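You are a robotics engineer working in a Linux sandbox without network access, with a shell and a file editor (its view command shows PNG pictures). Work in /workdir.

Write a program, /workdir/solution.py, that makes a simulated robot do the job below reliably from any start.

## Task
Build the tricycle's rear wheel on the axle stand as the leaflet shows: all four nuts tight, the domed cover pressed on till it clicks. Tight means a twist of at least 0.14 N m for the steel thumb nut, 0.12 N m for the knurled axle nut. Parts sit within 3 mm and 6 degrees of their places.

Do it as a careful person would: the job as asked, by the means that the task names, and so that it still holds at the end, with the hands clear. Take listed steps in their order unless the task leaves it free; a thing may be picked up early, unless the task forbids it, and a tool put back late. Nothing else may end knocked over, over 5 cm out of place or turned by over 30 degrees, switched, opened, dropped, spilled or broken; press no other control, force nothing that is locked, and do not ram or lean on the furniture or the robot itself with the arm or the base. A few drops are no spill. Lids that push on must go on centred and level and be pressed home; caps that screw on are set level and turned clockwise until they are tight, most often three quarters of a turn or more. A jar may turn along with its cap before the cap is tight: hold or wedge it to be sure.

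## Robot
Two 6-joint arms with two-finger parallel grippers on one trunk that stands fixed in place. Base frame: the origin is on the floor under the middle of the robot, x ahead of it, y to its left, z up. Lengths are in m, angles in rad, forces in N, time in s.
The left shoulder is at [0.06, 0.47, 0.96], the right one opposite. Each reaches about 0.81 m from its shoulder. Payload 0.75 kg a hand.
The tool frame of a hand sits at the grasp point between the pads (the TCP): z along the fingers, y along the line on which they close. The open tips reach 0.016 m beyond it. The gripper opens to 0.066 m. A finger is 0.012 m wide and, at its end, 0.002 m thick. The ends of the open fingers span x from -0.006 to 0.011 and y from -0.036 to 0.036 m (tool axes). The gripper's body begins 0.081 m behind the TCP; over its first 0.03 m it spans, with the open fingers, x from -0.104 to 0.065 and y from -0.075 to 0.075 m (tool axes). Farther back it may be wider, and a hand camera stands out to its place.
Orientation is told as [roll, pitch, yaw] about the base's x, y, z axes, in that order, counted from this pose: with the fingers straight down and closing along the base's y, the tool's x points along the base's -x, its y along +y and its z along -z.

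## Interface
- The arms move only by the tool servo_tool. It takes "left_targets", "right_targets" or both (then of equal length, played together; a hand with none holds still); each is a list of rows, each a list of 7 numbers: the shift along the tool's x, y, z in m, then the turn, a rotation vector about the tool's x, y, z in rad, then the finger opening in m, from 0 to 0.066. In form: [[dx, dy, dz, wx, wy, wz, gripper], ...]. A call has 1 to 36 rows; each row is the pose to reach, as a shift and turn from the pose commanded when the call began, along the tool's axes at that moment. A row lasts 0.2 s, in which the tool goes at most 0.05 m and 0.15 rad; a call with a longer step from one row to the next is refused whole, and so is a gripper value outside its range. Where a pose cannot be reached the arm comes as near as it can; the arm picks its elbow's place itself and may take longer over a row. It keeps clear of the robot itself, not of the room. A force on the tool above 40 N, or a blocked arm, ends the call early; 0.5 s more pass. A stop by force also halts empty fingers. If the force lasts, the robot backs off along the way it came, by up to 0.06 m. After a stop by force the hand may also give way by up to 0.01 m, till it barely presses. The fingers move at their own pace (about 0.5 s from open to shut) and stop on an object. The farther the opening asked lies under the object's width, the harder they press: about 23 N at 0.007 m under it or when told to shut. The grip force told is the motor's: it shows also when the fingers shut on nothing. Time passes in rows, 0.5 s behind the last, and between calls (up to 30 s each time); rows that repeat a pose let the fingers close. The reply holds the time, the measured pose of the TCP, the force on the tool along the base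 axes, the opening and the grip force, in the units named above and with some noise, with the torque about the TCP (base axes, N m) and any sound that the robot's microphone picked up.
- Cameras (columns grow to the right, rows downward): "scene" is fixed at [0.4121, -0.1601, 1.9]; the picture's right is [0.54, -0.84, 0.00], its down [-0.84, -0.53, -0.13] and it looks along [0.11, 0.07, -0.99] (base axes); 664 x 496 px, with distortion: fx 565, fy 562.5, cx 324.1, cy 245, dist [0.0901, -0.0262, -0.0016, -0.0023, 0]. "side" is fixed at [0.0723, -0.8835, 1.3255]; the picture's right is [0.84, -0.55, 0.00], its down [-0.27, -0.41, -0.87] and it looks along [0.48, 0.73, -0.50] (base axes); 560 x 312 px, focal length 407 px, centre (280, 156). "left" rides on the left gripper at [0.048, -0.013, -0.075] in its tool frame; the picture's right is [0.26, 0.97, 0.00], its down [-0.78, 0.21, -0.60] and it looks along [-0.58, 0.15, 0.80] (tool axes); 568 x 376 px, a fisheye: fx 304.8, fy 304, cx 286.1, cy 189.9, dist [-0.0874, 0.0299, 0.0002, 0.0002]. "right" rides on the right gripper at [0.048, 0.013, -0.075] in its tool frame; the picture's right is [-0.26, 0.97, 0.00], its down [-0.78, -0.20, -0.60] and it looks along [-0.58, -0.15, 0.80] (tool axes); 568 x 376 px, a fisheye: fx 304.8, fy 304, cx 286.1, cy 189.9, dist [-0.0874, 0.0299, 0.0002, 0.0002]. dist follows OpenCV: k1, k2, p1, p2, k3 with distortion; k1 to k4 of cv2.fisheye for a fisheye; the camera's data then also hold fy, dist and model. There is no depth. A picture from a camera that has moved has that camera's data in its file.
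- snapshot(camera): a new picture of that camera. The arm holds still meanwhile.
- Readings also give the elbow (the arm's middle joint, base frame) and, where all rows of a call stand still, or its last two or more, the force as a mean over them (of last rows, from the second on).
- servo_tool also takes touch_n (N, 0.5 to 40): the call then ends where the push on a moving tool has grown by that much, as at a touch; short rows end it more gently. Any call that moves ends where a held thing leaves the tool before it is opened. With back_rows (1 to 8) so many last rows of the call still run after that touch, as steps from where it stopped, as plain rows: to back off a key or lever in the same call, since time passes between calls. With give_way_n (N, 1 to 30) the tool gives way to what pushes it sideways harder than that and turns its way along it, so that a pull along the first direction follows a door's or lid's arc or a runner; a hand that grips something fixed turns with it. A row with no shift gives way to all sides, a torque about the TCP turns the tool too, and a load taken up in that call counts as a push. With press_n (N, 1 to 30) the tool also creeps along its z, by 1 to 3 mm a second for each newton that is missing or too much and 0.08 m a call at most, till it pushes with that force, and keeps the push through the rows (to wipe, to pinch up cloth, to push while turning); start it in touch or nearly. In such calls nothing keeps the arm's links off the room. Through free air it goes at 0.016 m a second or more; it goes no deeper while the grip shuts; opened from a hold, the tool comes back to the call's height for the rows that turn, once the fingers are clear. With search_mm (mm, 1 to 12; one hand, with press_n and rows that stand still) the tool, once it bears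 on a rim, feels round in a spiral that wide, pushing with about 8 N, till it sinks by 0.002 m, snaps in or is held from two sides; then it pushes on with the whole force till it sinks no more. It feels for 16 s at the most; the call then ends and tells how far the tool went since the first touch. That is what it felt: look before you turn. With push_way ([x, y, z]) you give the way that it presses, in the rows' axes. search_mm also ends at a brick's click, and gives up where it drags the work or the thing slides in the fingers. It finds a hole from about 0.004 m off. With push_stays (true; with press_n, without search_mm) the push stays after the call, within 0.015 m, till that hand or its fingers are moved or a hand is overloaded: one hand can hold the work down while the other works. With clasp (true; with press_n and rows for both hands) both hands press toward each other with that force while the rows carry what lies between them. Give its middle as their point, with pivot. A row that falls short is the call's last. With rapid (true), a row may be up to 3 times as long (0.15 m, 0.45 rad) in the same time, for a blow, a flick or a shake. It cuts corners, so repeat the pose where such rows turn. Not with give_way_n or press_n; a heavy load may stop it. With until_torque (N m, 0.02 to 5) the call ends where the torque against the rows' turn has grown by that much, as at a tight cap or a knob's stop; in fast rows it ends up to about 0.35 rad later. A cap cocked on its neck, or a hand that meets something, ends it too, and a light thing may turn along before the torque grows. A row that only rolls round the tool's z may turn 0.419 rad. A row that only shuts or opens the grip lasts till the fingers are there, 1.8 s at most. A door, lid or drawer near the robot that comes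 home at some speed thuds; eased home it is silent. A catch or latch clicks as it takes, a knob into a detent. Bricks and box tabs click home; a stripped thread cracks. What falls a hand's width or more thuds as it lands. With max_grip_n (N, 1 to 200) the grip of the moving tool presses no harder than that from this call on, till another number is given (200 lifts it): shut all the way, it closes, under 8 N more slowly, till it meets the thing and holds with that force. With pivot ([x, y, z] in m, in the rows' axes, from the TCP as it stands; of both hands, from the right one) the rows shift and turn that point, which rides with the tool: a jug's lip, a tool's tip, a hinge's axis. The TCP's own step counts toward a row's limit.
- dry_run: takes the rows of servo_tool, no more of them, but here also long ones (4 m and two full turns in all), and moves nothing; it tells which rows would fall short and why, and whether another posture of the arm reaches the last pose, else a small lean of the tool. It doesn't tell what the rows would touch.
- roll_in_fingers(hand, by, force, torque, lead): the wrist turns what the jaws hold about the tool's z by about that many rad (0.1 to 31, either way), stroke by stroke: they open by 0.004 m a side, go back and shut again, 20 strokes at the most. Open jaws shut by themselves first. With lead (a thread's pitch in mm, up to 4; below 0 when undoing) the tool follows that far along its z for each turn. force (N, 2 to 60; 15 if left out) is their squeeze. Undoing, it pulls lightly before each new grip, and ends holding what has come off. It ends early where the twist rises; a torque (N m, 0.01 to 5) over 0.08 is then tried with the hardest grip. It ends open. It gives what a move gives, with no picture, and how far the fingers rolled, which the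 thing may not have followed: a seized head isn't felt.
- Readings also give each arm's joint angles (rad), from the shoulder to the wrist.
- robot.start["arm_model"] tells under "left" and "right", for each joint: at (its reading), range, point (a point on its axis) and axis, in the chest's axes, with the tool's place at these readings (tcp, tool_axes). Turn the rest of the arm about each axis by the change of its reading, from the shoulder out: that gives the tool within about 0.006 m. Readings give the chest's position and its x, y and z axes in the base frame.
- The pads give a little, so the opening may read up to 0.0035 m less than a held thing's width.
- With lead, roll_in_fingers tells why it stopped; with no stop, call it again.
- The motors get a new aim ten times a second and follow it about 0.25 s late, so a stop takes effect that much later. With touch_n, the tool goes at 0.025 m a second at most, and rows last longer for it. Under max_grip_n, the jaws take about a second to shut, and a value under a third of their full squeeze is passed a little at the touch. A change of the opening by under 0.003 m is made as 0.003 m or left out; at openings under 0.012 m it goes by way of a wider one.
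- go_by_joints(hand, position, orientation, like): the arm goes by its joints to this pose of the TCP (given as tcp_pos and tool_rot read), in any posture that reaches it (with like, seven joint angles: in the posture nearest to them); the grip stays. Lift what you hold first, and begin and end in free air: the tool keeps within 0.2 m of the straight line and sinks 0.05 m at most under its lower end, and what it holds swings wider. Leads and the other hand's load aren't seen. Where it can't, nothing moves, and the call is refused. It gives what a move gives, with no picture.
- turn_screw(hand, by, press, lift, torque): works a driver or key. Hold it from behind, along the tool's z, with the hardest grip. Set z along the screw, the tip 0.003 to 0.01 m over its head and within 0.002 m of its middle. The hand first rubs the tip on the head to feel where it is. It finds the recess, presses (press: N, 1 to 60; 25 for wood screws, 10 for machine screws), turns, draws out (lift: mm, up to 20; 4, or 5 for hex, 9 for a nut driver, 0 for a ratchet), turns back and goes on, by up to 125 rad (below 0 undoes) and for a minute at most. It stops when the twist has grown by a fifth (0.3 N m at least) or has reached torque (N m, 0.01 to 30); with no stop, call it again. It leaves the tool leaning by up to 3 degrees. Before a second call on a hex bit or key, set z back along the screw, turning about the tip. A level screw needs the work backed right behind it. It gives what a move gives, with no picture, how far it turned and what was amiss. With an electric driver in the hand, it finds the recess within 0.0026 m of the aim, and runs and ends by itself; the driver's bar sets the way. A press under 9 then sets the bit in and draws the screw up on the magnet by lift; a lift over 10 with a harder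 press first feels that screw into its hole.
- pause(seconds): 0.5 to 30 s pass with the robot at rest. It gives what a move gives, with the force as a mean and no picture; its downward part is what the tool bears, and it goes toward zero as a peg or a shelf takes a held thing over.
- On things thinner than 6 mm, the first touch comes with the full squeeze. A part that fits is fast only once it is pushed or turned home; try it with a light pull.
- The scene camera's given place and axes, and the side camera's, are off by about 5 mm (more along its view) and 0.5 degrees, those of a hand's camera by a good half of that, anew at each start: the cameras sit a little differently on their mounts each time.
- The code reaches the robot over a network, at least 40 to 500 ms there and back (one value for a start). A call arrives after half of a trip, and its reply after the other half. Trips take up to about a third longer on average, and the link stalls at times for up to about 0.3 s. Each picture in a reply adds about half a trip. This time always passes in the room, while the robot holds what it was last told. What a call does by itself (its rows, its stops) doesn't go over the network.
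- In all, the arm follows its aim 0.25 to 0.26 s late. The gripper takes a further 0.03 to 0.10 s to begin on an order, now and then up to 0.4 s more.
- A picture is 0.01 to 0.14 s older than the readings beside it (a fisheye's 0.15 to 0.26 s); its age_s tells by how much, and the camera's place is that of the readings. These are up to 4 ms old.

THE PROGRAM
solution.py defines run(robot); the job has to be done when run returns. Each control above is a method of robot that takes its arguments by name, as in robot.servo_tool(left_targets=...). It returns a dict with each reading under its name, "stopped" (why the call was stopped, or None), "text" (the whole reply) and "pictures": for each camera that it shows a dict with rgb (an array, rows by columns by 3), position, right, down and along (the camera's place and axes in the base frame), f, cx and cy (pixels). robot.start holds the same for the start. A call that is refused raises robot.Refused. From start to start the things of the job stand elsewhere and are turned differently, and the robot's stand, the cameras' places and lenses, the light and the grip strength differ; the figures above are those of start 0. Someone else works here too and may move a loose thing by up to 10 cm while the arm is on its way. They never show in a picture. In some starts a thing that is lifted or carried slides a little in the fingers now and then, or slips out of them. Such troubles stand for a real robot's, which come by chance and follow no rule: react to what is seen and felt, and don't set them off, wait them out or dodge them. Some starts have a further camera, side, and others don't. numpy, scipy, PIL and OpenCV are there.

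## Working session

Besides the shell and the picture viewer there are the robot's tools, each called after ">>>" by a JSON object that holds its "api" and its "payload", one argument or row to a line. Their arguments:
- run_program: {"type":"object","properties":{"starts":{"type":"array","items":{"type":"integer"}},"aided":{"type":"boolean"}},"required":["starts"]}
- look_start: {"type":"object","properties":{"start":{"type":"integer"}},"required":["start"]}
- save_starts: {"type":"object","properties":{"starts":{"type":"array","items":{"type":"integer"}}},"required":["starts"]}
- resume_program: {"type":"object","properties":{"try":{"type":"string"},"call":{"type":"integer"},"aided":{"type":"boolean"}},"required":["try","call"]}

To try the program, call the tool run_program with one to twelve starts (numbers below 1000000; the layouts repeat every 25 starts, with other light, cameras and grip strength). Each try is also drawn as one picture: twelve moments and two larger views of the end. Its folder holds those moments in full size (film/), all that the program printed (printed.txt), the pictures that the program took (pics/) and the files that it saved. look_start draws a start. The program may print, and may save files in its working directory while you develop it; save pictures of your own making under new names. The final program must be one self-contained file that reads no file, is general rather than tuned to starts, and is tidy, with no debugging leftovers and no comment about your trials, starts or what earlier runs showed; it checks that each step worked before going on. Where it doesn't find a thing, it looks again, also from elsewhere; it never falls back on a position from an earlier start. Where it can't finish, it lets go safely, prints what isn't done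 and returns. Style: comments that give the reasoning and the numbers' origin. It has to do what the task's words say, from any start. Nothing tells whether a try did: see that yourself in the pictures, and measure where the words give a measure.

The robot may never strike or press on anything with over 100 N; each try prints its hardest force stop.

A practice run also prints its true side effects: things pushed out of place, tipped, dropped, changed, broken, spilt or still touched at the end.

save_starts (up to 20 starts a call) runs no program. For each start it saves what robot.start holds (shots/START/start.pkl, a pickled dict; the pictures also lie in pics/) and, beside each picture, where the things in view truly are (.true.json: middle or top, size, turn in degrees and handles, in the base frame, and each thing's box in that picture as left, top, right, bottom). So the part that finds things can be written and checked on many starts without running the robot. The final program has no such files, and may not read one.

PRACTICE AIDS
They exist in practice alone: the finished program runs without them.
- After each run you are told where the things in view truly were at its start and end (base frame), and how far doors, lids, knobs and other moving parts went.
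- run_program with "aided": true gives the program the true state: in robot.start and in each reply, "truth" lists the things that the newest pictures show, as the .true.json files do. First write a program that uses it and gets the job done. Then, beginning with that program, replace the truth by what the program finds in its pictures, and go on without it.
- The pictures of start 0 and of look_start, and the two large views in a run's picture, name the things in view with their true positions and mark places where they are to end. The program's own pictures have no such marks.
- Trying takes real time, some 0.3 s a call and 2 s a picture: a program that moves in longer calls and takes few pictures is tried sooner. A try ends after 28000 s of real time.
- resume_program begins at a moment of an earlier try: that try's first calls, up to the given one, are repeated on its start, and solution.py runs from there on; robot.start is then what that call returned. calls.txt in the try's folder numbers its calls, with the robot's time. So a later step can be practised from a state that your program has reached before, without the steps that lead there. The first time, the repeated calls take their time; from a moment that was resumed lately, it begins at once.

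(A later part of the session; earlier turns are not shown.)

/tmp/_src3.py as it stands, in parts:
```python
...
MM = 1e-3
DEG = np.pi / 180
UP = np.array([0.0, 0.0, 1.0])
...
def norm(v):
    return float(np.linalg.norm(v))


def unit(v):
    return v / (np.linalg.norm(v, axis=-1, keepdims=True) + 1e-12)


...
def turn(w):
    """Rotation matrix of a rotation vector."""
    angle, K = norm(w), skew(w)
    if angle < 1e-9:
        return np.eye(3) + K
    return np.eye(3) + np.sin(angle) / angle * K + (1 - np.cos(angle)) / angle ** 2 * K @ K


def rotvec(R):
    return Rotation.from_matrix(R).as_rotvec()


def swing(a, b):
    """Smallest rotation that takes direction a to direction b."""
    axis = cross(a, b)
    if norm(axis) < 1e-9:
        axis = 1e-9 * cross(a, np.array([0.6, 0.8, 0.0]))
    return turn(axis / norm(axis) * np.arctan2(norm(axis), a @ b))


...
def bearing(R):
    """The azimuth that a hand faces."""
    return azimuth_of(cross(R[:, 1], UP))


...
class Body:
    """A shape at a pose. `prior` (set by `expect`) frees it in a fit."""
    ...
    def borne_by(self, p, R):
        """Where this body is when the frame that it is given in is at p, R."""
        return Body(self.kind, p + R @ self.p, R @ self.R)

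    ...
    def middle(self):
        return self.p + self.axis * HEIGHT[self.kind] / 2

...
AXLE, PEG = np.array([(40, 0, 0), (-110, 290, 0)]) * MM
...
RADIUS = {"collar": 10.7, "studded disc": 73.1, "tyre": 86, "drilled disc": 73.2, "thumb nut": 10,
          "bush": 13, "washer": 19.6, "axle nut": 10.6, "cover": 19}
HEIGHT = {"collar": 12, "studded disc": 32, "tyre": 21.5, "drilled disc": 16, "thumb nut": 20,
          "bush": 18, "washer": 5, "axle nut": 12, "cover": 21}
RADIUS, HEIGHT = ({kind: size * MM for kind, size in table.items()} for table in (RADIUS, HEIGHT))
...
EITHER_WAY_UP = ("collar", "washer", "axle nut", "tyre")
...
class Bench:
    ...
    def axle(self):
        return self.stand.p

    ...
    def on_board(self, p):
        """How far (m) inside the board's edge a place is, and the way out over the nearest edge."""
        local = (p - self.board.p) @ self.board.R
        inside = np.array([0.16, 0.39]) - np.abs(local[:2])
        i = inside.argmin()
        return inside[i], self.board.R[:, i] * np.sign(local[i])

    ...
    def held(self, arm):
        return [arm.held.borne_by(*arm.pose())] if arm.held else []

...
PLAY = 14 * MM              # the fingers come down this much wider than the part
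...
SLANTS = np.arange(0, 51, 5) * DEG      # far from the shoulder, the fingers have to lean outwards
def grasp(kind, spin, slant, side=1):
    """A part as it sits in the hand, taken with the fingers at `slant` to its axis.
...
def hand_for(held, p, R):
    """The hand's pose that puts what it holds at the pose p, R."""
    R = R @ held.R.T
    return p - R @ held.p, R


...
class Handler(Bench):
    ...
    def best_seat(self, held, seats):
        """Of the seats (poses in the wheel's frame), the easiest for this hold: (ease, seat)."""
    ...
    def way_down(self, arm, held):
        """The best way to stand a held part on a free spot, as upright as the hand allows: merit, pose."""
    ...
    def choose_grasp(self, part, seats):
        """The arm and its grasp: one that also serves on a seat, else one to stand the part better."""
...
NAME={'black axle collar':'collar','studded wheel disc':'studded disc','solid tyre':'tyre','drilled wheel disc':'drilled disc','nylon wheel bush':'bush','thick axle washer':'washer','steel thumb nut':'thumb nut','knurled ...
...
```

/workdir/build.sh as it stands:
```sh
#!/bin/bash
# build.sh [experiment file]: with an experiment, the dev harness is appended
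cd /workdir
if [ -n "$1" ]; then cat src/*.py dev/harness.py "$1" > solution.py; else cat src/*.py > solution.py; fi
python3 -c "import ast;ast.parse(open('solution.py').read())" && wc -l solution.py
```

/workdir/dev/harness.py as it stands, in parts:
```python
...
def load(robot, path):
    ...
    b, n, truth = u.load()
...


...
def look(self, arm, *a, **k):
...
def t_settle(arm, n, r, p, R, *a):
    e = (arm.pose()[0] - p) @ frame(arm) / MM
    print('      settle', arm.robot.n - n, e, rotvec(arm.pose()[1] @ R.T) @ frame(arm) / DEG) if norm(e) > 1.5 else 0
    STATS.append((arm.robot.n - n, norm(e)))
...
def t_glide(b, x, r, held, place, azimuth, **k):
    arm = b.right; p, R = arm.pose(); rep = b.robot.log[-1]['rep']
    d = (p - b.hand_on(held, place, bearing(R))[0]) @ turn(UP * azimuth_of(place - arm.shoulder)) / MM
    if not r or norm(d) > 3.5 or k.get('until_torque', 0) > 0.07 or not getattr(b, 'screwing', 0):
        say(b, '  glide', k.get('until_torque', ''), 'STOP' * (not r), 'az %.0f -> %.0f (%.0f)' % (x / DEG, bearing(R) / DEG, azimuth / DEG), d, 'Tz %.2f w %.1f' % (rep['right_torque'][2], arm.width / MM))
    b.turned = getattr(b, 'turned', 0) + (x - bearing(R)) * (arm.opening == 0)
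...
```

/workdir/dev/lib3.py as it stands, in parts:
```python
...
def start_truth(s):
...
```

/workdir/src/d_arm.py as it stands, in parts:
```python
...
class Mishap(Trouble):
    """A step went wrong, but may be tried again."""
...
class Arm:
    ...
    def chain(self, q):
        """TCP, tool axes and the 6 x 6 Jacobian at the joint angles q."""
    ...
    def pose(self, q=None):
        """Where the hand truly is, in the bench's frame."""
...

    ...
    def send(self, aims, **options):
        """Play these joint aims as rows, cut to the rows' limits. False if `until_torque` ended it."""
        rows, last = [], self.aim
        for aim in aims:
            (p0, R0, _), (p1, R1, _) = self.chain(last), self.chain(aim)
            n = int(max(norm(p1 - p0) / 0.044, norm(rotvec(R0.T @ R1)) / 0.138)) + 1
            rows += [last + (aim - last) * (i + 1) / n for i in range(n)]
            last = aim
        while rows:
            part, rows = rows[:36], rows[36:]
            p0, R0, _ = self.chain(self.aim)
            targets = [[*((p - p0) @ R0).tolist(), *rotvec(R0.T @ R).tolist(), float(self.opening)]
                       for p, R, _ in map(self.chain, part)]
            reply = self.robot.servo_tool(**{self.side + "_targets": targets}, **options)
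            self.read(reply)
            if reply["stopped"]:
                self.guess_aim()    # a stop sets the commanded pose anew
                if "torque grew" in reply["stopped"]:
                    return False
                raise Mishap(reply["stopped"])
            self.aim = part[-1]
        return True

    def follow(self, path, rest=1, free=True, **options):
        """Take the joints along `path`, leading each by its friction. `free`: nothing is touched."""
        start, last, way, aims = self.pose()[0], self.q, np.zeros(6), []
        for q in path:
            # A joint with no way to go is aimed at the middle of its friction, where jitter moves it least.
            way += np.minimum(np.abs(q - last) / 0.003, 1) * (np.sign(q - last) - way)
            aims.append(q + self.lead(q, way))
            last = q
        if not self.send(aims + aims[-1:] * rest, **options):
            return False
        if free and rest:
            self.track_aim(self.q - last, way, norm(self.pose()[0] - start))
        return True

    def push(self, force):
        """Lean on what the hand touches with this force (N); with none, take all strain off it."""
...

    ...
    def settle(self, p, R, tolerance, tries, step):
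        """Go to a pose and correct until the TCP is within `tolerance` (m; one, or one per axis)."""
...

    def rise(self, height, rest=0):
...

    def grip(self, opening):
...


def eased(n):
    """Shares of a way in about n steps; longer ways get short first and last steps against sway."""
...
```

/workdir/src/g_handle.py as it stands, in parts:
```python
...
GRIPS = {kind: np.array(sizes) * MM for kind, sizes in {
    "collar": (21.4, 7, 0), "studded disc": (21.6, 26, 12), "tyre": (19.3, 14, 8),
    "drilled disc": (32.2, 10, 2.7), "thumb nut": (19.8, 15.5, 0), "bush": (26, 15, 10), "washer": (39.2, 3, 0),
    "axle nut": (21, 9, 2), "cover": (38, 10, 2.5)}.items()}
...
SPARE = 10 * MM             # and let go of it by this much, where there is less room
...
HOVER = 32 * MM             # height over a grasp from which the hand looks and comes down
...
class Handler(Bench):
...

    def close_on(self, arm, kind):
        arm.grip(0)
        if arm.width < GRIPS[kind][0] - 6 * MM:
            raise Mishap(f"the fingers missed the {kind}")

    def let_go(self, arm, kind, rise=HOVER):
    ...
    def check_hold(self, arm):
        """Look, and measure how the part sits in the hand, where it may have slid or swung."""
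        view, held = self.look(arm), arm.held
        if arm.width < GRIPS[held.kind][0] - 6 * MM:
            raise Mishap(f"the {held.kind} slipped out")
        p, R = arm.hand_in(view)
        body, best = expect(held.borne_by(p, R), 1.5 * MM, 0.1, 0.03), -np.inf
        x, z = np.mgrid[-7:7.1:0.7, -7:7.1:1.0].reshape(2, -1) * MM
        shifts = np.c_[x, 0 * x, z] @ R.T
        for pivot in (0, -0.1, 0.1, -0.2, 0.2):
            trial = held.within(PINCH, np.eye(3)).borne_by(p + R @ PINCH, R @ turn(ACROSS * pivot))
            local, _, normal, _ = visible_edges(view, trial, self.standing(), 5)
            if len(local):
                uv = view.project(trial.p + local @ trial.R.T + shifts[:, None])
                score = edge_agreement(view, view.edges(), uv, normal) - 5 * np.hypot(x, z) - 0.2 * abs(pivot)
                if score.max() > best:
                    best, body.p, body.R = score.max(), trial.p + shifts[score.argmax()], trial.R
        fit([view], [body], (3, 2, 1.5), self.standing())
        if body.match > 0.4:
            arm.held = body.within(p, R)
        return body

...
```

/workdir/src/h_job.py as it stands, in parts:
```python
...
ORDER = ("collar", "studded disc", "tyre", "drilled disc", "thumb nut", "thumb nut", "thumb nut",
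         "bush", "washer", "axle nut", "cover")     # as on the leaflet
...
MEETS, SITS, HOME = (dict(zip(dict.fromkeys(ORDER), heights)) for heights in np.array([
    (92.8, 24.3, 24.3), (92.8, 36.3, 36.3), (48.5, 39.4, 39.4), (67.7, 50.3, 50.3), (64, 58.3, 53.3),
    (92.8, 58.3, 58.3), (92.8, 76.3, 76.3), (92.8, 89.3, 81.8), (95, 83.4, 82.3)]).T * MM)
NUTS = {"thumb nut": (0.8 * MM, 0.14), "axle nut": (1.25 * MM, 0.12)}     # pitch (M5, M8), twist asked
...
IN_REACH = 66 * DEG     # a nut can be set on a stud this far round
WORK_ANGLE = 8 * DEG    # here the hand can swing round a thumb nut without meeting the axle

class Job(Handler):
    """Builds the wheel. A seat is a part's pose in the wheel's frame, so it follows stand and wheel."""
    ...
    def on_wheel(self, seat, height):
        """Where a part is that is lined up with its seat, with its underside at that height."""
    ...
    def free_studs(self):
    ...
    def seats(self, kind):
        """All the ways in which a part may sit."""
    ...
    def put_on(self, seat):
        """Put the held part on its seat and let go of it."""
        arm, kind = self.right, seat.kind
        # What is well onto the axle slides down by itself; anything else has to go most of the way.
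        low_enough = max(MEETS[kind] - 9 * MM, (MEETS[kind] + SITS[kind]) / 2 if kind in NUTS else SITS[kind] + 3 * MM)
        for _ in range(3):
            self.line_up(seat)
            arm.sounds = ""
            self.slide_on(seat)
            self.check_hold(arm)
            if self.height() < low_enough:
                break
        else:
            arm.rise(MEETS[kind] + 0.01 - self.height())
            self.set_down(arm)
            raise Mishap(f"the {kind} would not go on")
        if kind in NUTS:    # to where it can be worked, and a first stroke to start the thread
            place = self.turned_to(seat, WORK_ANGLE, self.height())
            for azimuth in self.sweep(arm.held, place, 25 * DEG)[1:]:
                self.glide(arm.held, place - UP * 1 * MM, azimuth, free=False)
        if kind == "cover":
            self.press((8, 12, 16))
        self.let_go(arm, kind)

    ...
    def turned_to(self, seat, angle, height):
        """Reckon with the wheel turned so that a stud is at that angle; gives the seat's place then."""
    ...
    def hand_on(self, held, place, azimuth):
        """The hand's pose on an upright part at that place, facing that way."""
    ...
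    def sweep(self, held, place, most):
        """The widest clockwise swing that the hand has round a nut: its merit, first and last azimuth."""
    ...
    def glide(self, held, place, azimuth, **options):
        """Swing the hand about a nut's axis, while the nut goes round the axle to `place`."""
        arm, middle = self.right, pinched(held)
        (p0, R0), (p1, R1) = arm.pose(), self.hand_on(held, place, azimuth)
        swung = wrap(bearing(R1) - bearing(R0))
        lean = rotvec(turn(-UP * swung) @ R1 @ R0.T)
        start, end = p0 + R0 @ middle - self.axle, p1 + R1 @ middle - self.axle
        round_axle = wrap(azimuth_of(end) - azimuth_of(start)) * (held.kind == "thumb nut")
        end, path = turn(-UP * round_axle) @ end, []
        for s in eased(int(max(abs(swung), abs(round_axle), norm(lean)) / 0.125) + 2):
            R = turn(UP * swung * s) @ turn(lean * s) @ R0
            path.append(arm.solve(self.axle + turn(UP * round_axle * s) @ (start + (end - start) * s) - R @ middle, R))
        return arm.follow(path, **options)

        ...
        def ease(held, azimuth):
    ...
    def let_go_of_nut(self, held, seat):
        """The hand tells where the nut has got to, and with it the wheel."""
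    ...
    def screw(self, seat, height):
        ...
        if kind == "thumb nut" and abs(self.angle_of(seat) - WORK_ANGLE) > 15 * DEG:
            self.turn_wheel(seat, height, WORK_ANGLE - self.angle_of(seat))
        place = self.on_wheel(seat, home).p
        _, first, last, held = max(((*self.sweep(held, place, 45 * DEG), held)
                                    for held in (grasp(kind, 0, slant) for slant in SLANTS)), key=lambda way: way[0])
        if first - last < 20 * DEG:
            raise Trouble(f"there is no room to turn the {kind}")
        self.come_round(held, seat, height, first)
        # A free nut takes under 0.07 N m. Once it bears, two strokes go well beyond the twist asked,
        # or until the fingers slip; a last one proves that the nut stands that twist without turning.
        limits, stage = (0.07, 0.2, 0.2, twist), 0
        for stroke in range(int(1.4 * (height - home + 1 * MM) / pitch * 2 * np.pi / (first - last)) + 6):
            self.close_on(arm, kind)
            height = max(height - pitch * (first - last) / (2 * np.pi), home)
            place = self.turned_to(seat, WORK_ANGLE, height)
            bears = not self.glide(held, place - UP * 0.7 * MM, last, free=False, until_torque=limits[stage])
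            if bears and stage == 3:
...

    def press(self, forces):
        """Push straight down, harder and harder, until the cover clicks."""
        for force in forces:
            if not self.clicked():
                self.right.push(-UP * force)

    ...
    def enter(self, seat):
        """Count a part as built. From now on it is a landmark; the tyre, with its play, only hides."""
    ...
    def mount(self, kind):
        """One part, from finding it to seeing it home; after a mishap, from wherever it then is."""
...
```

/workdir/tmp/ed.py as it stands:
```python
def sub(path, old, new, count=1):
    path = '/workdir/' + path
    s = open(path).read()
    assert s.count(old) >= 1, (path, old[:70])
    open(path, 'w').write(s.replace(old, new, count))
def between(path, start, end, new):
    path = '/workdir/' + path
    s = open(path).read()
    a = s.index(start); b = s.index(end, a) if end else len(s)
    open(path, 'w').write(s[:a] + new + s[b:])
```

```bash
cd /workdir; cat > tmp/e.py <<'E'
from ed import *
sub('src/d_arm.py','''        rows, last = [], self.aim
        for aim in aims:
            (p0, R0, _), (p1, R1, _) = self.chain(last), self.chain(aim)
            n = int(max(norm(p1 - p0) / 0.044, norm(rotvec(R0.T @ R1)) / 0.138)) + 1
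''','''        rows, last, pace = [], self.aim, 3 if options.get("rapid") else 1
        for aim in aims:
            (p0, R0, _), (p1, R1, _) = self.chain(last), self.chain(aim)
            n = int(max(norm(p1 - p0) / 0.044, norm(rotvec(R0.T @ R1)) / 0.138) / pace) + 1
''')
sub('src/d_arm.py','''    def follow(self, path, rest=1, free=True, **options):
        """Take the joints along `path`, leading each by its friction. `free`: nothing is touched."""
        start, last, way, aims = self.pose()[0], self.q, np.zeros(6), []
''','''    def follow(self, path, rest=1, free=True, opening=None, **options):
        """Take the joints along `path`, leading each by its friction.

        `rest`: rows to stand still at the end. `free`: nothing is touched. With an `opening`, the
        fingers go there before the arm moves.
        """
        start, last, way, aims = self.pose()[0], self.q, np.zeros(6), []
        if opening is not None:
            self.opening, aims = opening, [self.aim]
''')
sub('src/h_job.py','''        if kind in NUTS:    # to where it can be worked, and a first stroke to start the thread
            place = self.turned_to(seat, WORK_ANGLE, self.height())
            for azimuth in self.sweep(arm.held, place, 25 * DEG)[1:]:
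                self.glide(arm.held, place - UP * 1 * MM, azimuth, free=False)
''','''        if kind in NUTS:    # a short twist starts the thread
            place = self.on_wheel(seat, self.height() - 1 * MM).p
            self.glide(arm.held, place, bearing(arm.pose()[1]) - 15 * DEG, free=False)
''')
sub('src/h_job.py','''        end, path = turn(-UP * round_axle) @ end, []
        for s in eased(int(max(abs(swung), abs(round_axle), norm(lean)) / 0.125) + 2):
''','''        end, path, step = turn(-UP * round_axle) @ end, [], QUICK if options.get("rapid") else 0.125
        for s in eased(int(max(abs(swung), abs(round_axle), norm(lean)) / step) + 2):
''')
sub('src/h_job.py','''WORK_ANGLE =''','''QUICK = 0.35            # rad a row, in the strokes that run a free nut down
WORK_ANGLE =''')
between('src/h_job.py','''        # A free nut takes under 0.07''','''    def press(self''','''        # A free nut takes under 0.07 N m and is run down quickly. Once it bears, two slow strokes go well
        # beyond the twist asked, or until the fingers slip; more follow until one shows that twist.
        advance, firm = pitch * (first - last) / (2 * np.pi), 0
        for stroke in range(int(1.4 * (height - home + 1 * MM) / advance) + 10):
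            height = max(height - advance, home)
            place = self.turned_to(seat, WORK_ANGLE, height)
            bears = not self.glide(held, place - UP * 0.7 * MM, last, free=False, opening=0, rapid=not firm,
                                   until_torque=(0.07, 0.2, 0.2, twist)[min(firm, 3)])
            self.check_grip(arm, kind)
            if bears and firm >= 3:
                return self.let_go_of_nut(held, seat)
            firm += firm > 0 or bears
            if firm:
                arm.push(0)
            # A nut that bears drags the wheel round; fingers that open less bring it back.
            self.glide(held, place, first, opening=width + (SPARE / 2 if firm else SPARE), rapid=not firm)
            arm.settle(*self.hand_on(held, place, first), 2.5 * MM, 4, 0.006)
            if stroke % 5 == 4 and not firm:
                nut = self.gauge(self.look(arm, self.on_wheel(seat, height)), seat)
                height = np.clip((height + nut.p[2] - self.axle[2]) / 2, home, SITS[kind]) if nut else height
        arm.rise(HOVER)
        raise Mishap(f"the {kind} does not get tight")

''')
sub('src/g_handle.py','''    def close_on(self, arm, kind):
        arm.grip(0)
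        if arm.width < GRIPS[kind][0] - 6 * MM:
            raise Mishap(f"the fingers missed the {kind}")
''','''    def check_grip(self, arm, kind):
        if arm.width < GRIPS[kind][0] - 6 * MM:
            raise Mishap(f"the {kind} is not between the fingers")

    def close_on(self, arm, kind):
        arm.grip(0)
        self.check_grip(arm, kind)
''')
sub('src/g_handle.py','''        if arm.width < GRIPS[held.kind][0] - 6 * MM:
            raise Mishap(f"the {held.kind} slipped out")
''','''        self.check_grip(arm, held.kind)
''')
sub('dev/harness.py',"if norm(e) > 1.5 else 0","if norm(e) > 1.5 and arm.robot.n - n else 0")
sub('dev/harness.py',"if not r or norm(d) > 3.5 or","if not r or norm(d) > globals().get('DMIN', 7) or")
sub('dev/harness.py',"'Tz %.2f w %.1f' % (rep['right_torque'][2], arm.width / MM))","'Tz %.2f w %.1f t %.1f' % (rep['right_torque'][2], arm.width / MM, rep['t']))")
E
cd tmp && python3 e.py && cd .. && cat > exp/r.py <<'E'
DMIN=0
def go(robot):
    Body.match=1.0
    b=load(robot,'/workdir/runs/031_start0/state_04.pkl'); robot.first_truth=None
    g=Job.gauge
    def gauge(*a):
        global QUICK
        if getattr(b,'screwing',0): QUICK={0.35:0.42,0.42:0.25,0.25:0.35}[QUICK]; print('QUICK',QUICK)
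        return g(*a)
    Job.gauge=gauge
    b.mount('thumb nut')
E
./build.sh exp/r.py
```

```text
2159 solution.py
```

>>> {"api": "resume_program", "payload": {
  "try": "031_start0",
  "call": 214,
  "aided": true
}}

```text
start 0: the program ran to its end; ended at 654 s after 115 calls; force stops 0; side effects: none; picture: runs/036_start0/film.png
truly, at the start (base frame, m): black axle collar middle [0.509, 0.331, 0.746], turned 153.0 degrees; studded wheel disc middle [0.706, -0.311, 0.765], turned 179.0 degrees; solid tyre middle [0.671, 0.221, 0.76], turned -178.0 degrees; drilled wheel disc middle [0.532, -0.495, 0.756], turned -87.0 degrees; nylon wheel bush middle [0.531, 0.243, 0.758], turned -22.0 degrees; thick axle washer middle [0.49, 0.13, 0.759], turned -90.0 degrees; steel thumb nut middle [0.476, -0.13, 0.759], turned -173.0 degrees; steel thumb nut middle [0.473, -0.091, 0.759], turned -1.0 degrees; steel thumb nut middle [0.536, -0.304, 0.759], turned 66.0 degrees; knurled axle nut middle [0.479, 0.049, 0.755], turned 79.0 degrees; domed axle cover middle [0.452, -0.031, 0.759], turned 21.0 degrees
truly, at the end (base frame, m): studded wheel disc middle [0.644, -0.099, 0.801], turned -133.0 degrees; solid tyre middle [0.644, -0.1, 0.799], turned 144.0 degrees; drilled wheel disc middle [0.644, -0.099, 0.807], turned -134.0 degrees; nylon wheel bush middle [0.532, 0.243, 0.758], turned -22.0 degrees; thick axle washer middle [0.491, 0.13, 0.759], turned -90.0 degrees; steel thumb nut middle [0.477, -0.13, 0.759], turned -173.0 degrees; steel thumb nut middle [0.602, -0.112, 0.812], turned -36.0 degrees; steel thumb nut middle [0.537, -0.304, 0.759], turned 66.0 degrees; knurled axle nut middle [0.48, 0.049, 0.755], turned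 79.0 degrees; domed axle cover middle [0.453, -0.031, 0.759], turned 21.0 degrees; axle stand middle [0.645, -0.099, 0.795], turned -90.0 degrees; wheel board middle [0.601, -0.1, 0.752], turned -90.0 degrees; wheel leaflet middle [0.926, -0.171, 0.873], turned -93.0 degrees
!end: calls 329 t=654 cpu=8
```

```bash
cd /workdir; cut -c1-130 runs/036_start0/out.txt | tail -n +8
```

```text
 [231]   hold m 0.86/0.84 n 97 shift [-0.3  0.   0.3] turn [-0.1 -0.4 -0. ] w 18.7 est-true [ 0.4 -0.  -0.6] z 70.3 tilt 0 yaw -45
 [234]   hold m 0.86/0.83 n 97 shift [ 0.1  0.  -0. ] turn [ 0.1 -0.  -0. ] w 18.7 est-true [ 1.3 -0.1 -0.7] z 68.3 tilt 1 yaw -45
 [234]   line_up [ 0.3  0.3 67.6] tilt [ 0.3  0.1 -0.3]
 [235]   slide_on [ 0.5 -0.5 57.5] tilt [-0.2 -0.1 -0.1]
 [236]   hold m 0.77/0.68 n 97 shift [-0.5 -0.   0.2] turn [-0.1  0.4 -0. ] w 18.7 est-true [ 0.8  0.1 -1. ] z 58.3 tilt 0 yaw -45
 [237]   glide   az 35 -> 20 (20) [-0.3 -0.   1. ] Tz 0.06 w 18.7 t 414.7
 [241]   gauge m 0.77/0.75 n 111 [ 0.1 -0.2 58.3] tilt 0.7 est-true [ 0.4  0.1 -0. ] z 58.3 tilt 0 yaw -60.0
 [241] screw
 [241] turn wheel from -49 by 57
      settle 2 [ 0.2 -1.7  0.3] [-0.2 -0.1 -0. ]
      settle 3 [0.9 0.4 2. ] [ 0.  -0.3  0.1]
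 [250]   glide   az 8 -> 62 (62) [1.  3.3 1.2] Tz -0.03 w 18.7 t 434.7
 [254] stand shifted [-1.6 -0.   0. ] match 0.57/0.54
 [254]   now at 7
      settle 1 [-1.3  0.2 -0.9] [0.3 0.  0. ]
 [259]   glide 0.07  az 78 -> -11 (-12) [-0.4  5.6  1.3] Tz 0.09 w 19.0 t 449.8
 [260]   glide   az -11 -> 78 (78) [-0.3  1.5 -1.2] Tz -0.07 w 30.0 t 452.7
 [261]   glide 0.07  az 78 -> -12 (-12) [-0.3  4.8  0.4] Tz 0.10 w 19.0 t 456.4
 [262]   glide   az -12 -> 78 (78) [ 0.6 -0.1 -0.6] Tz -0.04 w 30.0 t 459.4
 [263]   glide 0.07  az 78 -> -12 (-12) [0.4 4.  0.7] Tz 0.08 w 18.7 t 463.1
 [264]   glide   az -12 -> 78 (78) [-0.6  1.1 -1. ] Tz -0.02 w 29.8 t 465.8
 [265]   glide 0.07  az 78 -> -12 (-12) [-0.3  4.8  0.9] Tz 0.10 w 18.7 t 469.5
 [266]   glide   az -12 -> 78 (78) [ 0.3 -0.2 -0.8] Tz -0.09 w 29.5 t 472.5
 [267]   glide 0.07  az 78 -> -12 (-12) [-0.1  3.1  1.1] Tz 0.10 w 18.7 t 476.2
 [268]   glide   az -12 -> 78 (78) [ 0.1 -1.1  0. ] Tz -0.05 w 29.5 t 478.9
QUICK 0.42
 [269]   gauge m 0.77/0.70 n 138 [ 0.1 -0.3 57.3] tilt 0.7 est-true [-0.8 -1.2 -0. ] z 57.3 tilt 0 yaw -117.0
 [270]   glide 0.07  az 78 -> -12 (-12) [-0.1  0.8  1.5] Tz 0.06 w 18.7 t 482.7
 [271]   glide   az -12 -> 78 (78) [ 2.1  0.1 -0.2] Tz -0.01 w 29.5 t 485.5
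 [272]   glide 0.07  az 78 -> -11 (-12) [0.9 4.1 0.3] Tz 0.08 w 18.7 t 488.6
 [273]   glide   az -11 -> 78 (78) [-0.6 -0.8  0. ] Tz -0.06 w 29.5 t 491.3
 [274]   glide 0.07  az 78 -> -12 (-12) [-0.4  2.5  1.5] Tz 0.08 w 18.7 t 494.9
 [275]   glide   az -12 -> 78 (78) [-1.5  1.9  1. ] Tz -0.06 w 29.5 t 497.6
      settle 1 [1.  1.1 0.4] [-0.2 -0.1  0.2]
 [277]   glide 0.07  az 78 -> -11 (-12) [0.4 4.6 2. ] Tz 0.09 w 18.7 t 502.1
 [278]   glide   az -11 -> 78 (78) [-0.1 -1.3  0.2] Tz -0.07 w 29.5 t 504.6
 [279]   glide 0.07  az 78 -> -12 (-12) [-0.   2.2  1.8] Tz 0.08 w 18.7 t 508.1
 [280]   glide   az -12 -> 78 (78) [ 0.3 -1.5 -0.8] Tz -0.03 w 29.5 t 510.8
 [281] stand shifted [1.9 0.5 0. ] match 0.54/0.43
QUICK 0.25
 [281]   gauge m 0.81/0.77 n 139 [-0.3 -0.2 56.2] tilt 0.4 est-true [-1.  -0.3 -0.1] z 56.3 tilt 0 yaw 153.0
 [282]   glide 0.07  az 78 -> -12 (-12) [-0.7  1.5  1.5] Tz 0.10 w 18.7 t 515.6
 [283]   glide   az -12 -> 78 (78) [ 0.3  0.2 -0.3] Tz -0.02 w 29.5 t 518.9
 [284]   glide 0.07  az 78 -> -12 (-12) [0.7 2.4 1.7] Tz 0.10 w 18.7 t 522.3
 [285]   glide   az -12 -> 78 (78) [0.  0.1 1.4] Tz -0.10 w 29.5 t 525.7
 [286]   glide 0.07  az 78 -> -12 (-12) [0.  2.4 2.2] Tz 0.04 w 18.7 t 529.8
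 [287]   glide   az -12 -> 78 (78) [0.3 0.2 0.2] Tz -0.04 w 29.5 t 533.1
 [288]   glide 0.07  az 78 -> -12 (-12) [0.6 3.7 1.2] Tz 0.09 w 18.7 t 537.7
 [289]   glide   az -12 -> 78 (78) [-0.3  0.7 -0.2] Tz -0.05 w 29.8 t 541.0
 [290]   glide 0.07  az 78 -> -12 (-12) [-0.7  2.8  1.2] Tz 0.05 w 18.7 t 545.5
 [291]   glide   az -12 -> 78 (78) [ 0.5 -0.8 -0.6] Tz -0.06 w 29.8 t 548.9
QUICK 0.35
 [292]   gauge m 0.78/0.73 n 139 [-0.7 -0.1 55.1] tilt 0.3 est-true [-0.7 -0.7 -0.2] z 55.3 tilt 0 yaw 59.0
 [293]   glide 0.07  az 78 -> -12 (-12) [-0.3  3.8  0.9] Tz 0.09 w 18.7 t 552.9
 [294]   glide   az -12 -> 78 (78) [-0.5  0.1  0.2] Tz -0.07 w 29.8 t 555.6
 [295]   glide 0.07  az 78 -> -12 (-12) [-0.2  3.5  2.4] Tz 0.09 w 18.7 t 559.3
 [296]   glide   az -12 -> 78 (78) [-0.2 -0.7 -0.9] Tz -0.02 w 29.8 t 562.2
 [297]   glide 0.07  az 78 -> -12 (-12) [0.1 3.2 1.2] Tz 0.04 w 18.7 t 565.6
 [298]   glide   az -12 -> 78 (78) [-0.6  0.6  0.2] Tz -0.03 w 29.5 t 568.3
 [299]   glide 0.07  az 78 -> -12 (-12) [-0.4  3.8  1.6] Tz 0.06 w 18.7 t 572.0
 [300]   glide   az -12 -> 78 (78) [-0.1 -0.5  0.1] Tz -0.08 w 29.5 t 575.2
 [301]   glide 0.07  az 78 -> -12 (-12) [-0.6  4.4  0.9] Tz 0.11 w 18.7 t 578.5
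 [302]   glide   az -12 -> 78 (78) [-0.2 -0.2  0.2] Tz -0.07 w 29.8 t 581.4
QUICK 0.42
 [303]   gauge m 0.73/0.69 n 140 [ 0.1 -0.3 54.1] tilt 0.4 est-true [-1.2 -0.4 -0.2] z 54.3 tilt 0 yaw -30.0
 [304]   glide 0.07  az 78 -> -12 (-12) [-0.8  1.6  1.2] Tz 0.08 w 18.7 t 585.5
 [305]   glide   az -12 -> 78 (78) [ 1.1 -0.3  0. ] Tz -0.07 w 29.8 t 588.2
 [306]   glide 0.07  az 78 -> -12 (-12) [0.8 1.  1.3] Tz 0.09 w 18.7 t 591.8
 [307]   glide   az -12 -> 78 (78) [-0.5  0.5 -0.5] Tz -0.08 w 29.8 t 594.3
 [308]   glide 0.07  az 78 -> -12 (-12) [0.  1.8 1.1] Tz 0.05 w 18.7 t 597.8
 [309]   glide   az -12 -> 78 (78) [-0.9 -0.1 -0.5] Tz -0.05 w 29.8 t 600.5
 [310]   glide 0.07 STOP az 78 -> -2 (-12) [ 1.1 15.8  0.9] Tz -0.14 w 18.7 t 604.0
 [312]   glide   az -2 -> 78 (78) [-1.2  1.7 -3.2] Tz -0.07 w 24.7 t 609.8
 [315]   glide 0.2  az 78 -> -9 (-12) [ 0.2 24.8  0.4] Tz 0.23 w 19.0 t 620.4
 [317]   glide   az -9 -> 78 (78) [-1.8  1.7 -2.8] Tz -0.08 w 24.7 t 626.4
      settle 2 [0.6 1.5 0.1] [0.5 0.1 0.4]
 [320]   glide 0.2  az 78 -> -10 (-12) [ 0.5 22.8  0.5] Tz 0.26 w 19.0 t 637.2
 [322]   glide   az -10 -> 78 (78) [-0.7  2.2 -2.9] Tz -0.06 w 25.2 t 643.1
      settle 2 [-0.4  1.4 -0.4] [0.2 0.1 0.2]
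 [325]   glide 0.14 STOP az 78 -> 58 (-12) [-2.7 16.4  0.2] Tz -0.04 w 19.0 t 649.1
 [328] tight after 6.3 turns
 [329]   gauge m 0.70/0.64 n 114 [ 0.1 -0.5 53.6] tilt 0.5 est-true [-1.  -0.2  0.3] z 53.3 tilt 0 yaw -36.0
== state 05 at call 329, t=654, cpu=8
!end: calls 329 t=654 cpu=8
```

```bash
cd /workdir; cat > tmp/e.py <<'E'
from ed import *
sub('src/h_job.py','QUICK = 0.35            #','QUICK = 0.42            #')
sub('src/h_job.py',"norm(lean)) / step) + 2):","norm(lean)) / step) + 1):")
sub('src/h_job.py',"SPARE), rapid=not firm)","SPARE), rapid=True)")
E
cd tmp && python3 e.py; cd ..; ls shots | tr '\n' ' '; python3 - <<'E'
import sys; sys.path.insert(0,'/workdir/dev')
from lib3 import *
for t in start_truth(1)[:3]: print(t)
E
cat > dev/feas.py <<'E'
import sys; sys.path.insert(0,'/workdir/dev')
from lib3 import *
class R:
    n=0
    def __init__(s,k): s.start=pickle.load(open('/workdir/shots/%d/start.pkl'%k,'rb'))
def bench(k):
    b=Job(R(k)); T=start_truth(k); w=[t for t in T if t['name']=='thick axle washer'][0]['centre']
    S=np.array([w[0]+.15,w[1]-.23,.7487]); p=S-AXLE
    b.board,b.pegs,b.stand,b.wheel=(Body(kind,p+pl) for kind,pl in (("board",np.zeros(3)),("pegs",PEG),("stand",AXLE),("wheel",AXLE)))
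    for t in T:
        kind=NAME.get(t['name'])
        if kind in (None,'stand','board'): continue
        c=np.array(t['centre']); tl=(t.get('tilt') or 0)*DEG
        if any(norm(x.middle-c)<.005 for x in b.loose): continue
        ax=UP*np.cos(tl)+b.on_board(c)[1]*np.sin(tl)
        b.loose.append(Body(kind,c-ax*HEIGHT[kind]/2,swing(UP,ax)@turn(UP*t['yaw']*DEG)))
    return b
def plan(b,kind):
    out=[]; part=[x for x in b.loose if x.kind==kind][0]; seats=b.seats(kind)
    for i in range(5):
        try: arm,held=b.choose_grasp(part,seats)
        except Trouble as t: out.append('NOGRASP'); b.loose.remove(part); return out,seats[0]
        p,R_=hand_for(held,part.p,part.R); e=b.ease(arm,p,R_,GRIPS[kind][0]+PLAY,part)
        out.append('%s%.0f'%(arm.side[0].upper(),np.arccos(-held.R[2,2])/DEG)+('(%.2f)'%e)*int(e<.12)); b.loose.remove(part)
        if kind=='tyre' and arm is b.left and held.p[1]<0: out.append('over'); return out,seats[0]
        if arm is b.right:
            e,seat=b.best_seat(held,seats)
            if e>0: out.append('[%.2f]'%e*int(e<.12)); return out,seat
        m,p,R_=b.way_down(arm,held)
        if m<-5: out.append('NOSPOT'); return out,seats[0]
        x=held.borne_by(p,R_); tl=x.tilt
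        if tl>3*DEG: out.append('t%.0f'%(tl/DEG))
        ax=UP if tl<40*DEG else -UP if tl>140*DEG else unit(x.axis*(1,1,0))
        if kind in EITHER_WAY_UP and ax[2]<0: ax=UP
        mid=np.r_[x.middle[:2],b.board.p[2]+(HEIGHT[kind]/2 if abs(ax[2])>.5 else RADIUS[kind])]
        part=Body(kind,mid-ax*HEIGHT[kind]/2,swing(x.axis,ax)@x.R); b.loose.append(part)
    out.append('LOOP'); b.loose.remove(part); return out,seats[0]
save=lambda *a:0
if __name__=='__main__':
  for k in map(int,sys.argv[1:]):
    b=bench(k); line='%2d d%.2f n%d '%(k,norm((b.axle-b.right.shoulder)[:2]),len(b.loose))
    for kind in ORDER:
        if not any(x.kind==kind for x in b.loose): line+=' ?'+kind; continue
        if kind=='thumb nut':
            s=b.free_studs()[0]; b.turned_to(s,50*DEG,0)
        out,seat=plan(b,kind); line+=' |'+kind[:2]+' '+''.join(out)
        if kind in NUTS:
            place=b.turned_to(seat,WORK_ANGLE,HOME[kind])
            _,f,l=max((b.sweep(grasp(kind,0,s),place,45*DEG) for s in SLANTS),key=lambda w:w[0]); line+=' sw%.0f'%((f-l)/DEG)
        b.enter(seat)
    print(line,flush=True)
E
(python3 dev/feas.py $(seq 0 12) > tmp/f1.txt 2>&1 &  python3 dev/feas.py $(seq 13 24) > tmp/f2.txt 2>&1; wait); cat tmp/f1.txt tmp/f2.txt
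```

```text
0 1 10 11 12 13 14 15 16 17 18 19 2 20 21 22 23 24 3 4 5 6 7 8 9 {'name': 'black axle collar', 'centre': [0.449, 0.217, 0.755], 'size': [0.022, 0.021, 0.012], 'yaw': -109.0, 'tilt': 0, 'foot_top_z': [0.749, 0.761], 'box': [309, 149, 328, 170]}
{'name': 'studded wheel disc', 'centre': [0.626, -0.295, 0.765], 'size': [0.146, 0.144, 0.032], 'yaw': -90.0, 'tilt': 0, 'foot_top_z': [0.749, 0.781]}
{'name': 'solid tyre', 'centre': [0.626, 0.098, 0.76], 'size': [0.172, 0.169, 0.022], 'yaw': -132.0, 'tilt': 0, 'foot_top_z': [0.749, 0.771], 'box': [153, 194, 262, 279]}
Traceback (most recent call last):
  File "/workdir/dev/feas.py", line 50, in <module>
    b.enter(seat)
    ~~~~~~~^^^^^^
  File "/tmp/_src3.py", line 2078, in g
    if after: after(self, x, r, *a, **k)
              ~~~~~^^^^^^^^^^^^^^^^^^^^^
  File "/tmp/_src3.py", line 2135, in <lambda>
    trace(Job, 'enter', after=lambda b, x, r, seat: save(b, '%02d' % len(b.built)))
                                                    ~~~~^^^^^^^^^^^^^^^^^^^^^^^^^^
  File "/tmp/_src3.py", line 1982, in save
    with open('state_%s.pkl' % tag, 'wb') as f: Pk(f).dump((b, b.robot.n, b.robot.truth))
                                                                          ^^^^^^^^^^^^^
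AttributeError: 'R' object has no attribute 'truth'
Traceback (most recent call last):
  File "/workdir/dev/feas.py", line 50, in <module>
    b.enter(seat)
    ~~~~~~~^^^^^^
  File "/tmp/_src3.py", line 2078, in g
    if after: after(self, x, r, *a, **k)
              ~~~~~^^^^^^^^^^^^^^^^^^^^^
  File "/tmp/_src3.py", line 2135, in <lambda>
    trace(Job, 'enter', after=lambda b, x, r, seat: save(b, '%02d' % len(b.built)))
                                                    ~~~~^^^^^^^^^^^^^^^^^^^^^^^^^^
  File "/tmp/_src3.py", line 1982, in save
    with open('state_%s.pkl' % tag, 'wb') as f: Pk(f).dump((b, b.robot.n, b.robot.truth))
                                                                          ^^^^^^^^^^^^^
AttributeError: 'R' object has no attribute 'truth'
```

```bash
cd /workdir; rm -f state_01.pkl; sed -i 's/^save=lambda \*a:0/import lib3; lib3.save=lambda *a:0/' dev/feas.py; time (python3 dev/feas.py $(seq 0 12) > tmp/f1.txt 2>&1 &  python3 dev/feas.py $(seq 13 24) > tmp/f2.txt 2>&1; wait); cat tmp/f1.txt tmp/f2.txt
```

```text
 0 d0.69 n11  |co L30R40 |st R35 |ty L30over |dr R40 |th R30 sw90 |th R30 sw90 |th R30 sw90 |bu L30R35 |wa L30R35 |ax R35 sw90 |co R35
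 1 d0.65 n11  |co L20R40 |st R30 |ty L30over |dr R25 |th R25 sw90 |th R20 sw90 |th R15 sw90 |bu L20R30 |wa R45 |ax R50 sw90 |co R25
 2 d0.69 n11  |co L20R35 |st R35 |ty L30over |dr R40 |th R30 sw90 |th R30 sw90 |th R30 sw90 |bu L20R35 |wa L20R40 |ax R30 sw90 |co R35
 3 d0.69 n11  |co L20R40 |st R40 |ty L30over |dr R40 |th R30 sw90 |th R30 sw90 |th R30 sw90 |bu L20R35 |wa L20R35 |ax R35 sw90 |co R35
 4 d0.48 n11  |co R40 |st R10 |ty R0 |dr R0 |th R0 sw90 |th R0 sw90 |th R0 sw90 |bu R45 |wa R5 |ax R0 sw90 |co NOGRASP
 5 d0.69 n11  |co L10R40 |st R35 |ty L30over |dr R40 |th R30 sw90 |th R30 sw90 |th R30 sw90 |bu L10R40 |wa L40R40 |ax R35 sw90 |co R35
 6 d0.69 n11  |co L20R40 |st R40 |ty L30over |dr R40 |th R30 sw90 |th R30 sw90 |th R30 sw90 |bu L20R35 |wa L20R35 |ax R40 sw90 |co R35
 7 d0.68 n11  |co L20R35 |st R35 |ty L20over |dr R35 |th R25 sw90 |th R25 sw90 |th R25 sw90 |bu L20R35 |wa L20R35 |ax L30R35 sw90 |co R30
 8 d0.68 n11  |co L10R35 |st R35 |ty L30over |dr R35 |th R25 sw90 |th R30 sw90 |th R25 sw90 |bu L20R35 |wa L20R30 |ax R30 sw90 |co R35
 9 d0.69 n11  |co L30R40 |st R40 |ty L30over |dr R40 |th R30 sw90 |th R30 sw90 |th R30 sw90 |bu L30R35 |wa L30R35 |ax R35 sw90 |co R35
10 d0.62 n11  |co L20R25 |st R20 |ty L30over |dr R15 |th R10 sw90 |th R10 sw90 |th R10 sw90 |bu L50R20 |wa R35 |ax R35 sw90 |co R15
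11 d0.64 n11  |co L30R30 |st R30 |ty L40over |dr R25 |th R15 sw90 |th R15 sw90 |th R15 sw90 |bu L30R25 |wa R35 |ax R20 sw90 |co R25
12 d0.55 n11  |co R40 |st R5 |ty R20 |dr R0 |th R0 sw90 |th R0 sw90 |th R0 sw90 |bu L10R35 |wa R25 |ax R0 sw90 |co R0
13 d0.62 n11  |co L20R25 |st R20 |ty L30over |dr R20 |th R10 sw90 |th R10 sw90 |th R160t110R100t50R100t50R100t50R100t50LOOP sw90 |bu R30 |wa R35 |ax R15 sw90 |co R20
14 d0.69 n11  |co L20R40 |st R35 |ty L30over |dr R35 |th R30 sw90 |th R30 sw90 |th R30 sw90 |bu L20R35 |wa L20R35 |ax R30 sw90 |co R35
15 d0.69 n11  |co L30R40 |st R35 |ty L30over |dr R40 |th R30 sw90 |th R30 sw90 |th R30 sw90 |bu L30R35 |wa L30R35 |ax R40 sw90 |co R35
16 d0.68 n11  |co L10R35 |st R35 |ty L30over |dr R35 |th R25 sw90 |th R25 sw90 |th R25 sw90 |bu L20R35 |wa L20R30 |ax R30 sw90 |co R35
17 d0.68 n11  |co L20R40 |st R35 |ty L30over |dr R35 |th R30 sw90 |th R30 sw90 |th R25 sw90 |bu L20R35 |wa L20R35 |ax R35 sw90 |co R30
18 d0.55 n11  |co L10R40 |st R5 |ty R35 |dr R0 |th R0 sw90 |th R18(0.00) sw90 |th R0 sw90 |bu L10R35 |wa R25 |ax R50 sw90 |co R0
19 d0.68 n11  |co L10R35 |st R35 |ty L30over |dr R35 |th R25 sw90 |th R25 sw90 |th R25 sw90 |bu L20R35 |wa L10R30 |ax L20R30 sw90 |co R30
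20 d0.69 n11  |co L30R40 |st R35 |ty L30over |dr R40 |th R30 sw90 |th R30 sw90 |th R30 sw90 |bu L20R35 |wa L30R40 |ax R35 sw90 |co R35
21 d0.68 n11  |co L10R35 |st R35 |ty L30over |dr R35 |th R25 sw90 |th R25 sw90 |th R25 sw90 |bu L10R35 |wa L10R35 |ax R30 sw90 |co R30
22 d0.71 n11  |co L30R45 |st R40 |ty L40over |dr R50 |th R35 sw90 |th R35 sw90 |th R35 sw90 |bu L30R40 |wa L30R40 |ax R40 sw70 |co R45
23 d0.69 n11  |co L20R35 |st R35 |ty L30over |dr R40 |th R30 sw90 |th R30 sw90 |th R30 sw90 |bu L20R35 |wa L20R35 |ax R35 sw90 |co R35
24 d0.65 n11  |co L20R30 |st R30 |ty L30over |dr R25 |th R20 sw90 |th R20 sw90 |th R15 sw90 |bu L20R30 |wa R45 |ax R30 sw90 |co R25
real	2m28.952s
user	4m52.068s
sys	0m0.219s
```

```bash
cd /workdir; cat > tmp/t.py <<'E'
import sys; sys.path.insert(0,'/workdir/dev')
from feas import *
for k in (4,18,13):
    b=bench(k); print(k,'axle',b.axle/MM)
    for x in b.loose: print('  ',x.kind,x.middle/MM,'tilt %.0f'%(x.tilt/DEG),'inside %.0f'%(b.on_board(x.middle)[0]/MM),'d %.2f'%norm((x.p-b.right.shoulder)[:2]))
E
python3 tmp/t.py; python3 - <<'E'
import cv2,numpy as np
ims=[cv2.imread('/workdir/shots/%d/pics/000_scene.png'%k) for k in (4,18)]
cv2.imwrite('/workdir/tmp/p.png',np.hstack([cv2.resize(i,(600,450)) for i in ims]))
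E
```

```text
4 axle [ 490.  -250.   748.7]
   collar [430. 123. 755.] tilt 0 inside 17 d 0.70
   studded disc [ 555. -470.  765.] tilt 0 inside 55 d 0.50
   tyre [505. -25. 760.] tilt 0 inside 105 d 0.63
   drilled disc [ 318. -626.  757.] tilt 0 inside 14 d 0.30
   bush [483. 107. 758.] tilt 0 inside 33 d 0.72
   washer [340. -20. 759.] tilt 0 inside 50 d 0.53
   thumb nut [ 309. -294.  759.] tilt 0 inside 19 d 0.31
   thumb nut [ 421. -387.  759.] tilt 0 inside 131 d 0.37
   thumb nut [ 424. -451.  759.] tilt 0 inside 134 d 0.36
   axle nut [ 282. -107.  751.] tilt 36 inside -8 d 0.43
   cover [ 627. -273.  755.] tilt 16 inside -17 d 0.60
18 axle [ 540.  -200.   748.7]
   collar [478. 153. 755.] tilt 0 inside 37 d 0.75
   studded disc [ 576. -395.  765.] tilt 0 inside 84 d 0.52
   tyre [582.  18. 760.] tilt 0 inside 78 d 0.71
   drilled disc [ 405. -529.  757.] tilt 0 inside 61 d 0.35
   bush [462. 236. 749.] tilt 0 inside -46 d 0.81
   washer [390.  30. 759.] tilt 0 inside 50 d 0.60
   thumb nut [ 369. -158.  759.] tilt 0 inside 29 d 0.44
   thumb nut [ 658. -207.  759.] tilt 0 inside 2 d 0.65
   thumb nut [ 583. -494.  759.] tilt 0 inside 77 d 0.52
   axle nut [ 326. -276.  751.] tilt 90 inside -14 d 0.33
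   cover [ 460. -324.  759.] tilt 0 inside 120 d 0.43
13 axle [ 590.  -150.   748.7]
   collar [593. 268. 746.] tilt 0 inside -28 d 0.91
   studded disc [ 626. -345.  765.] tilt 0 inside 84 d 0.58
   tyre [601. 107. 760.] tilt 0 inside 109 d 0.79
   drilled disc [ 533. -531.  757.] tilt 0 inside 9 d 0.48
   bush [393.  91. 758.] tilt 0 inside 3 d 0.65
   washer [440.  80. 759.] tilt 0 inside 50 d 0.67
   thumb nut [ 485. -270.  759.] tilt 0 inside 95 d 0.47
   thumb nut [ 414. -184.  759.] tilt 0 inside 24 d 0.46
   thumb nut [ 355. -357.  750.] tilt 180 inside -35 d 0.32
   axle nut [380.  33. 750.] tilt 29 inside -10 d 0.60
   cover [439. -53. 759.] tilt 0 inside 49 d 0.56
```

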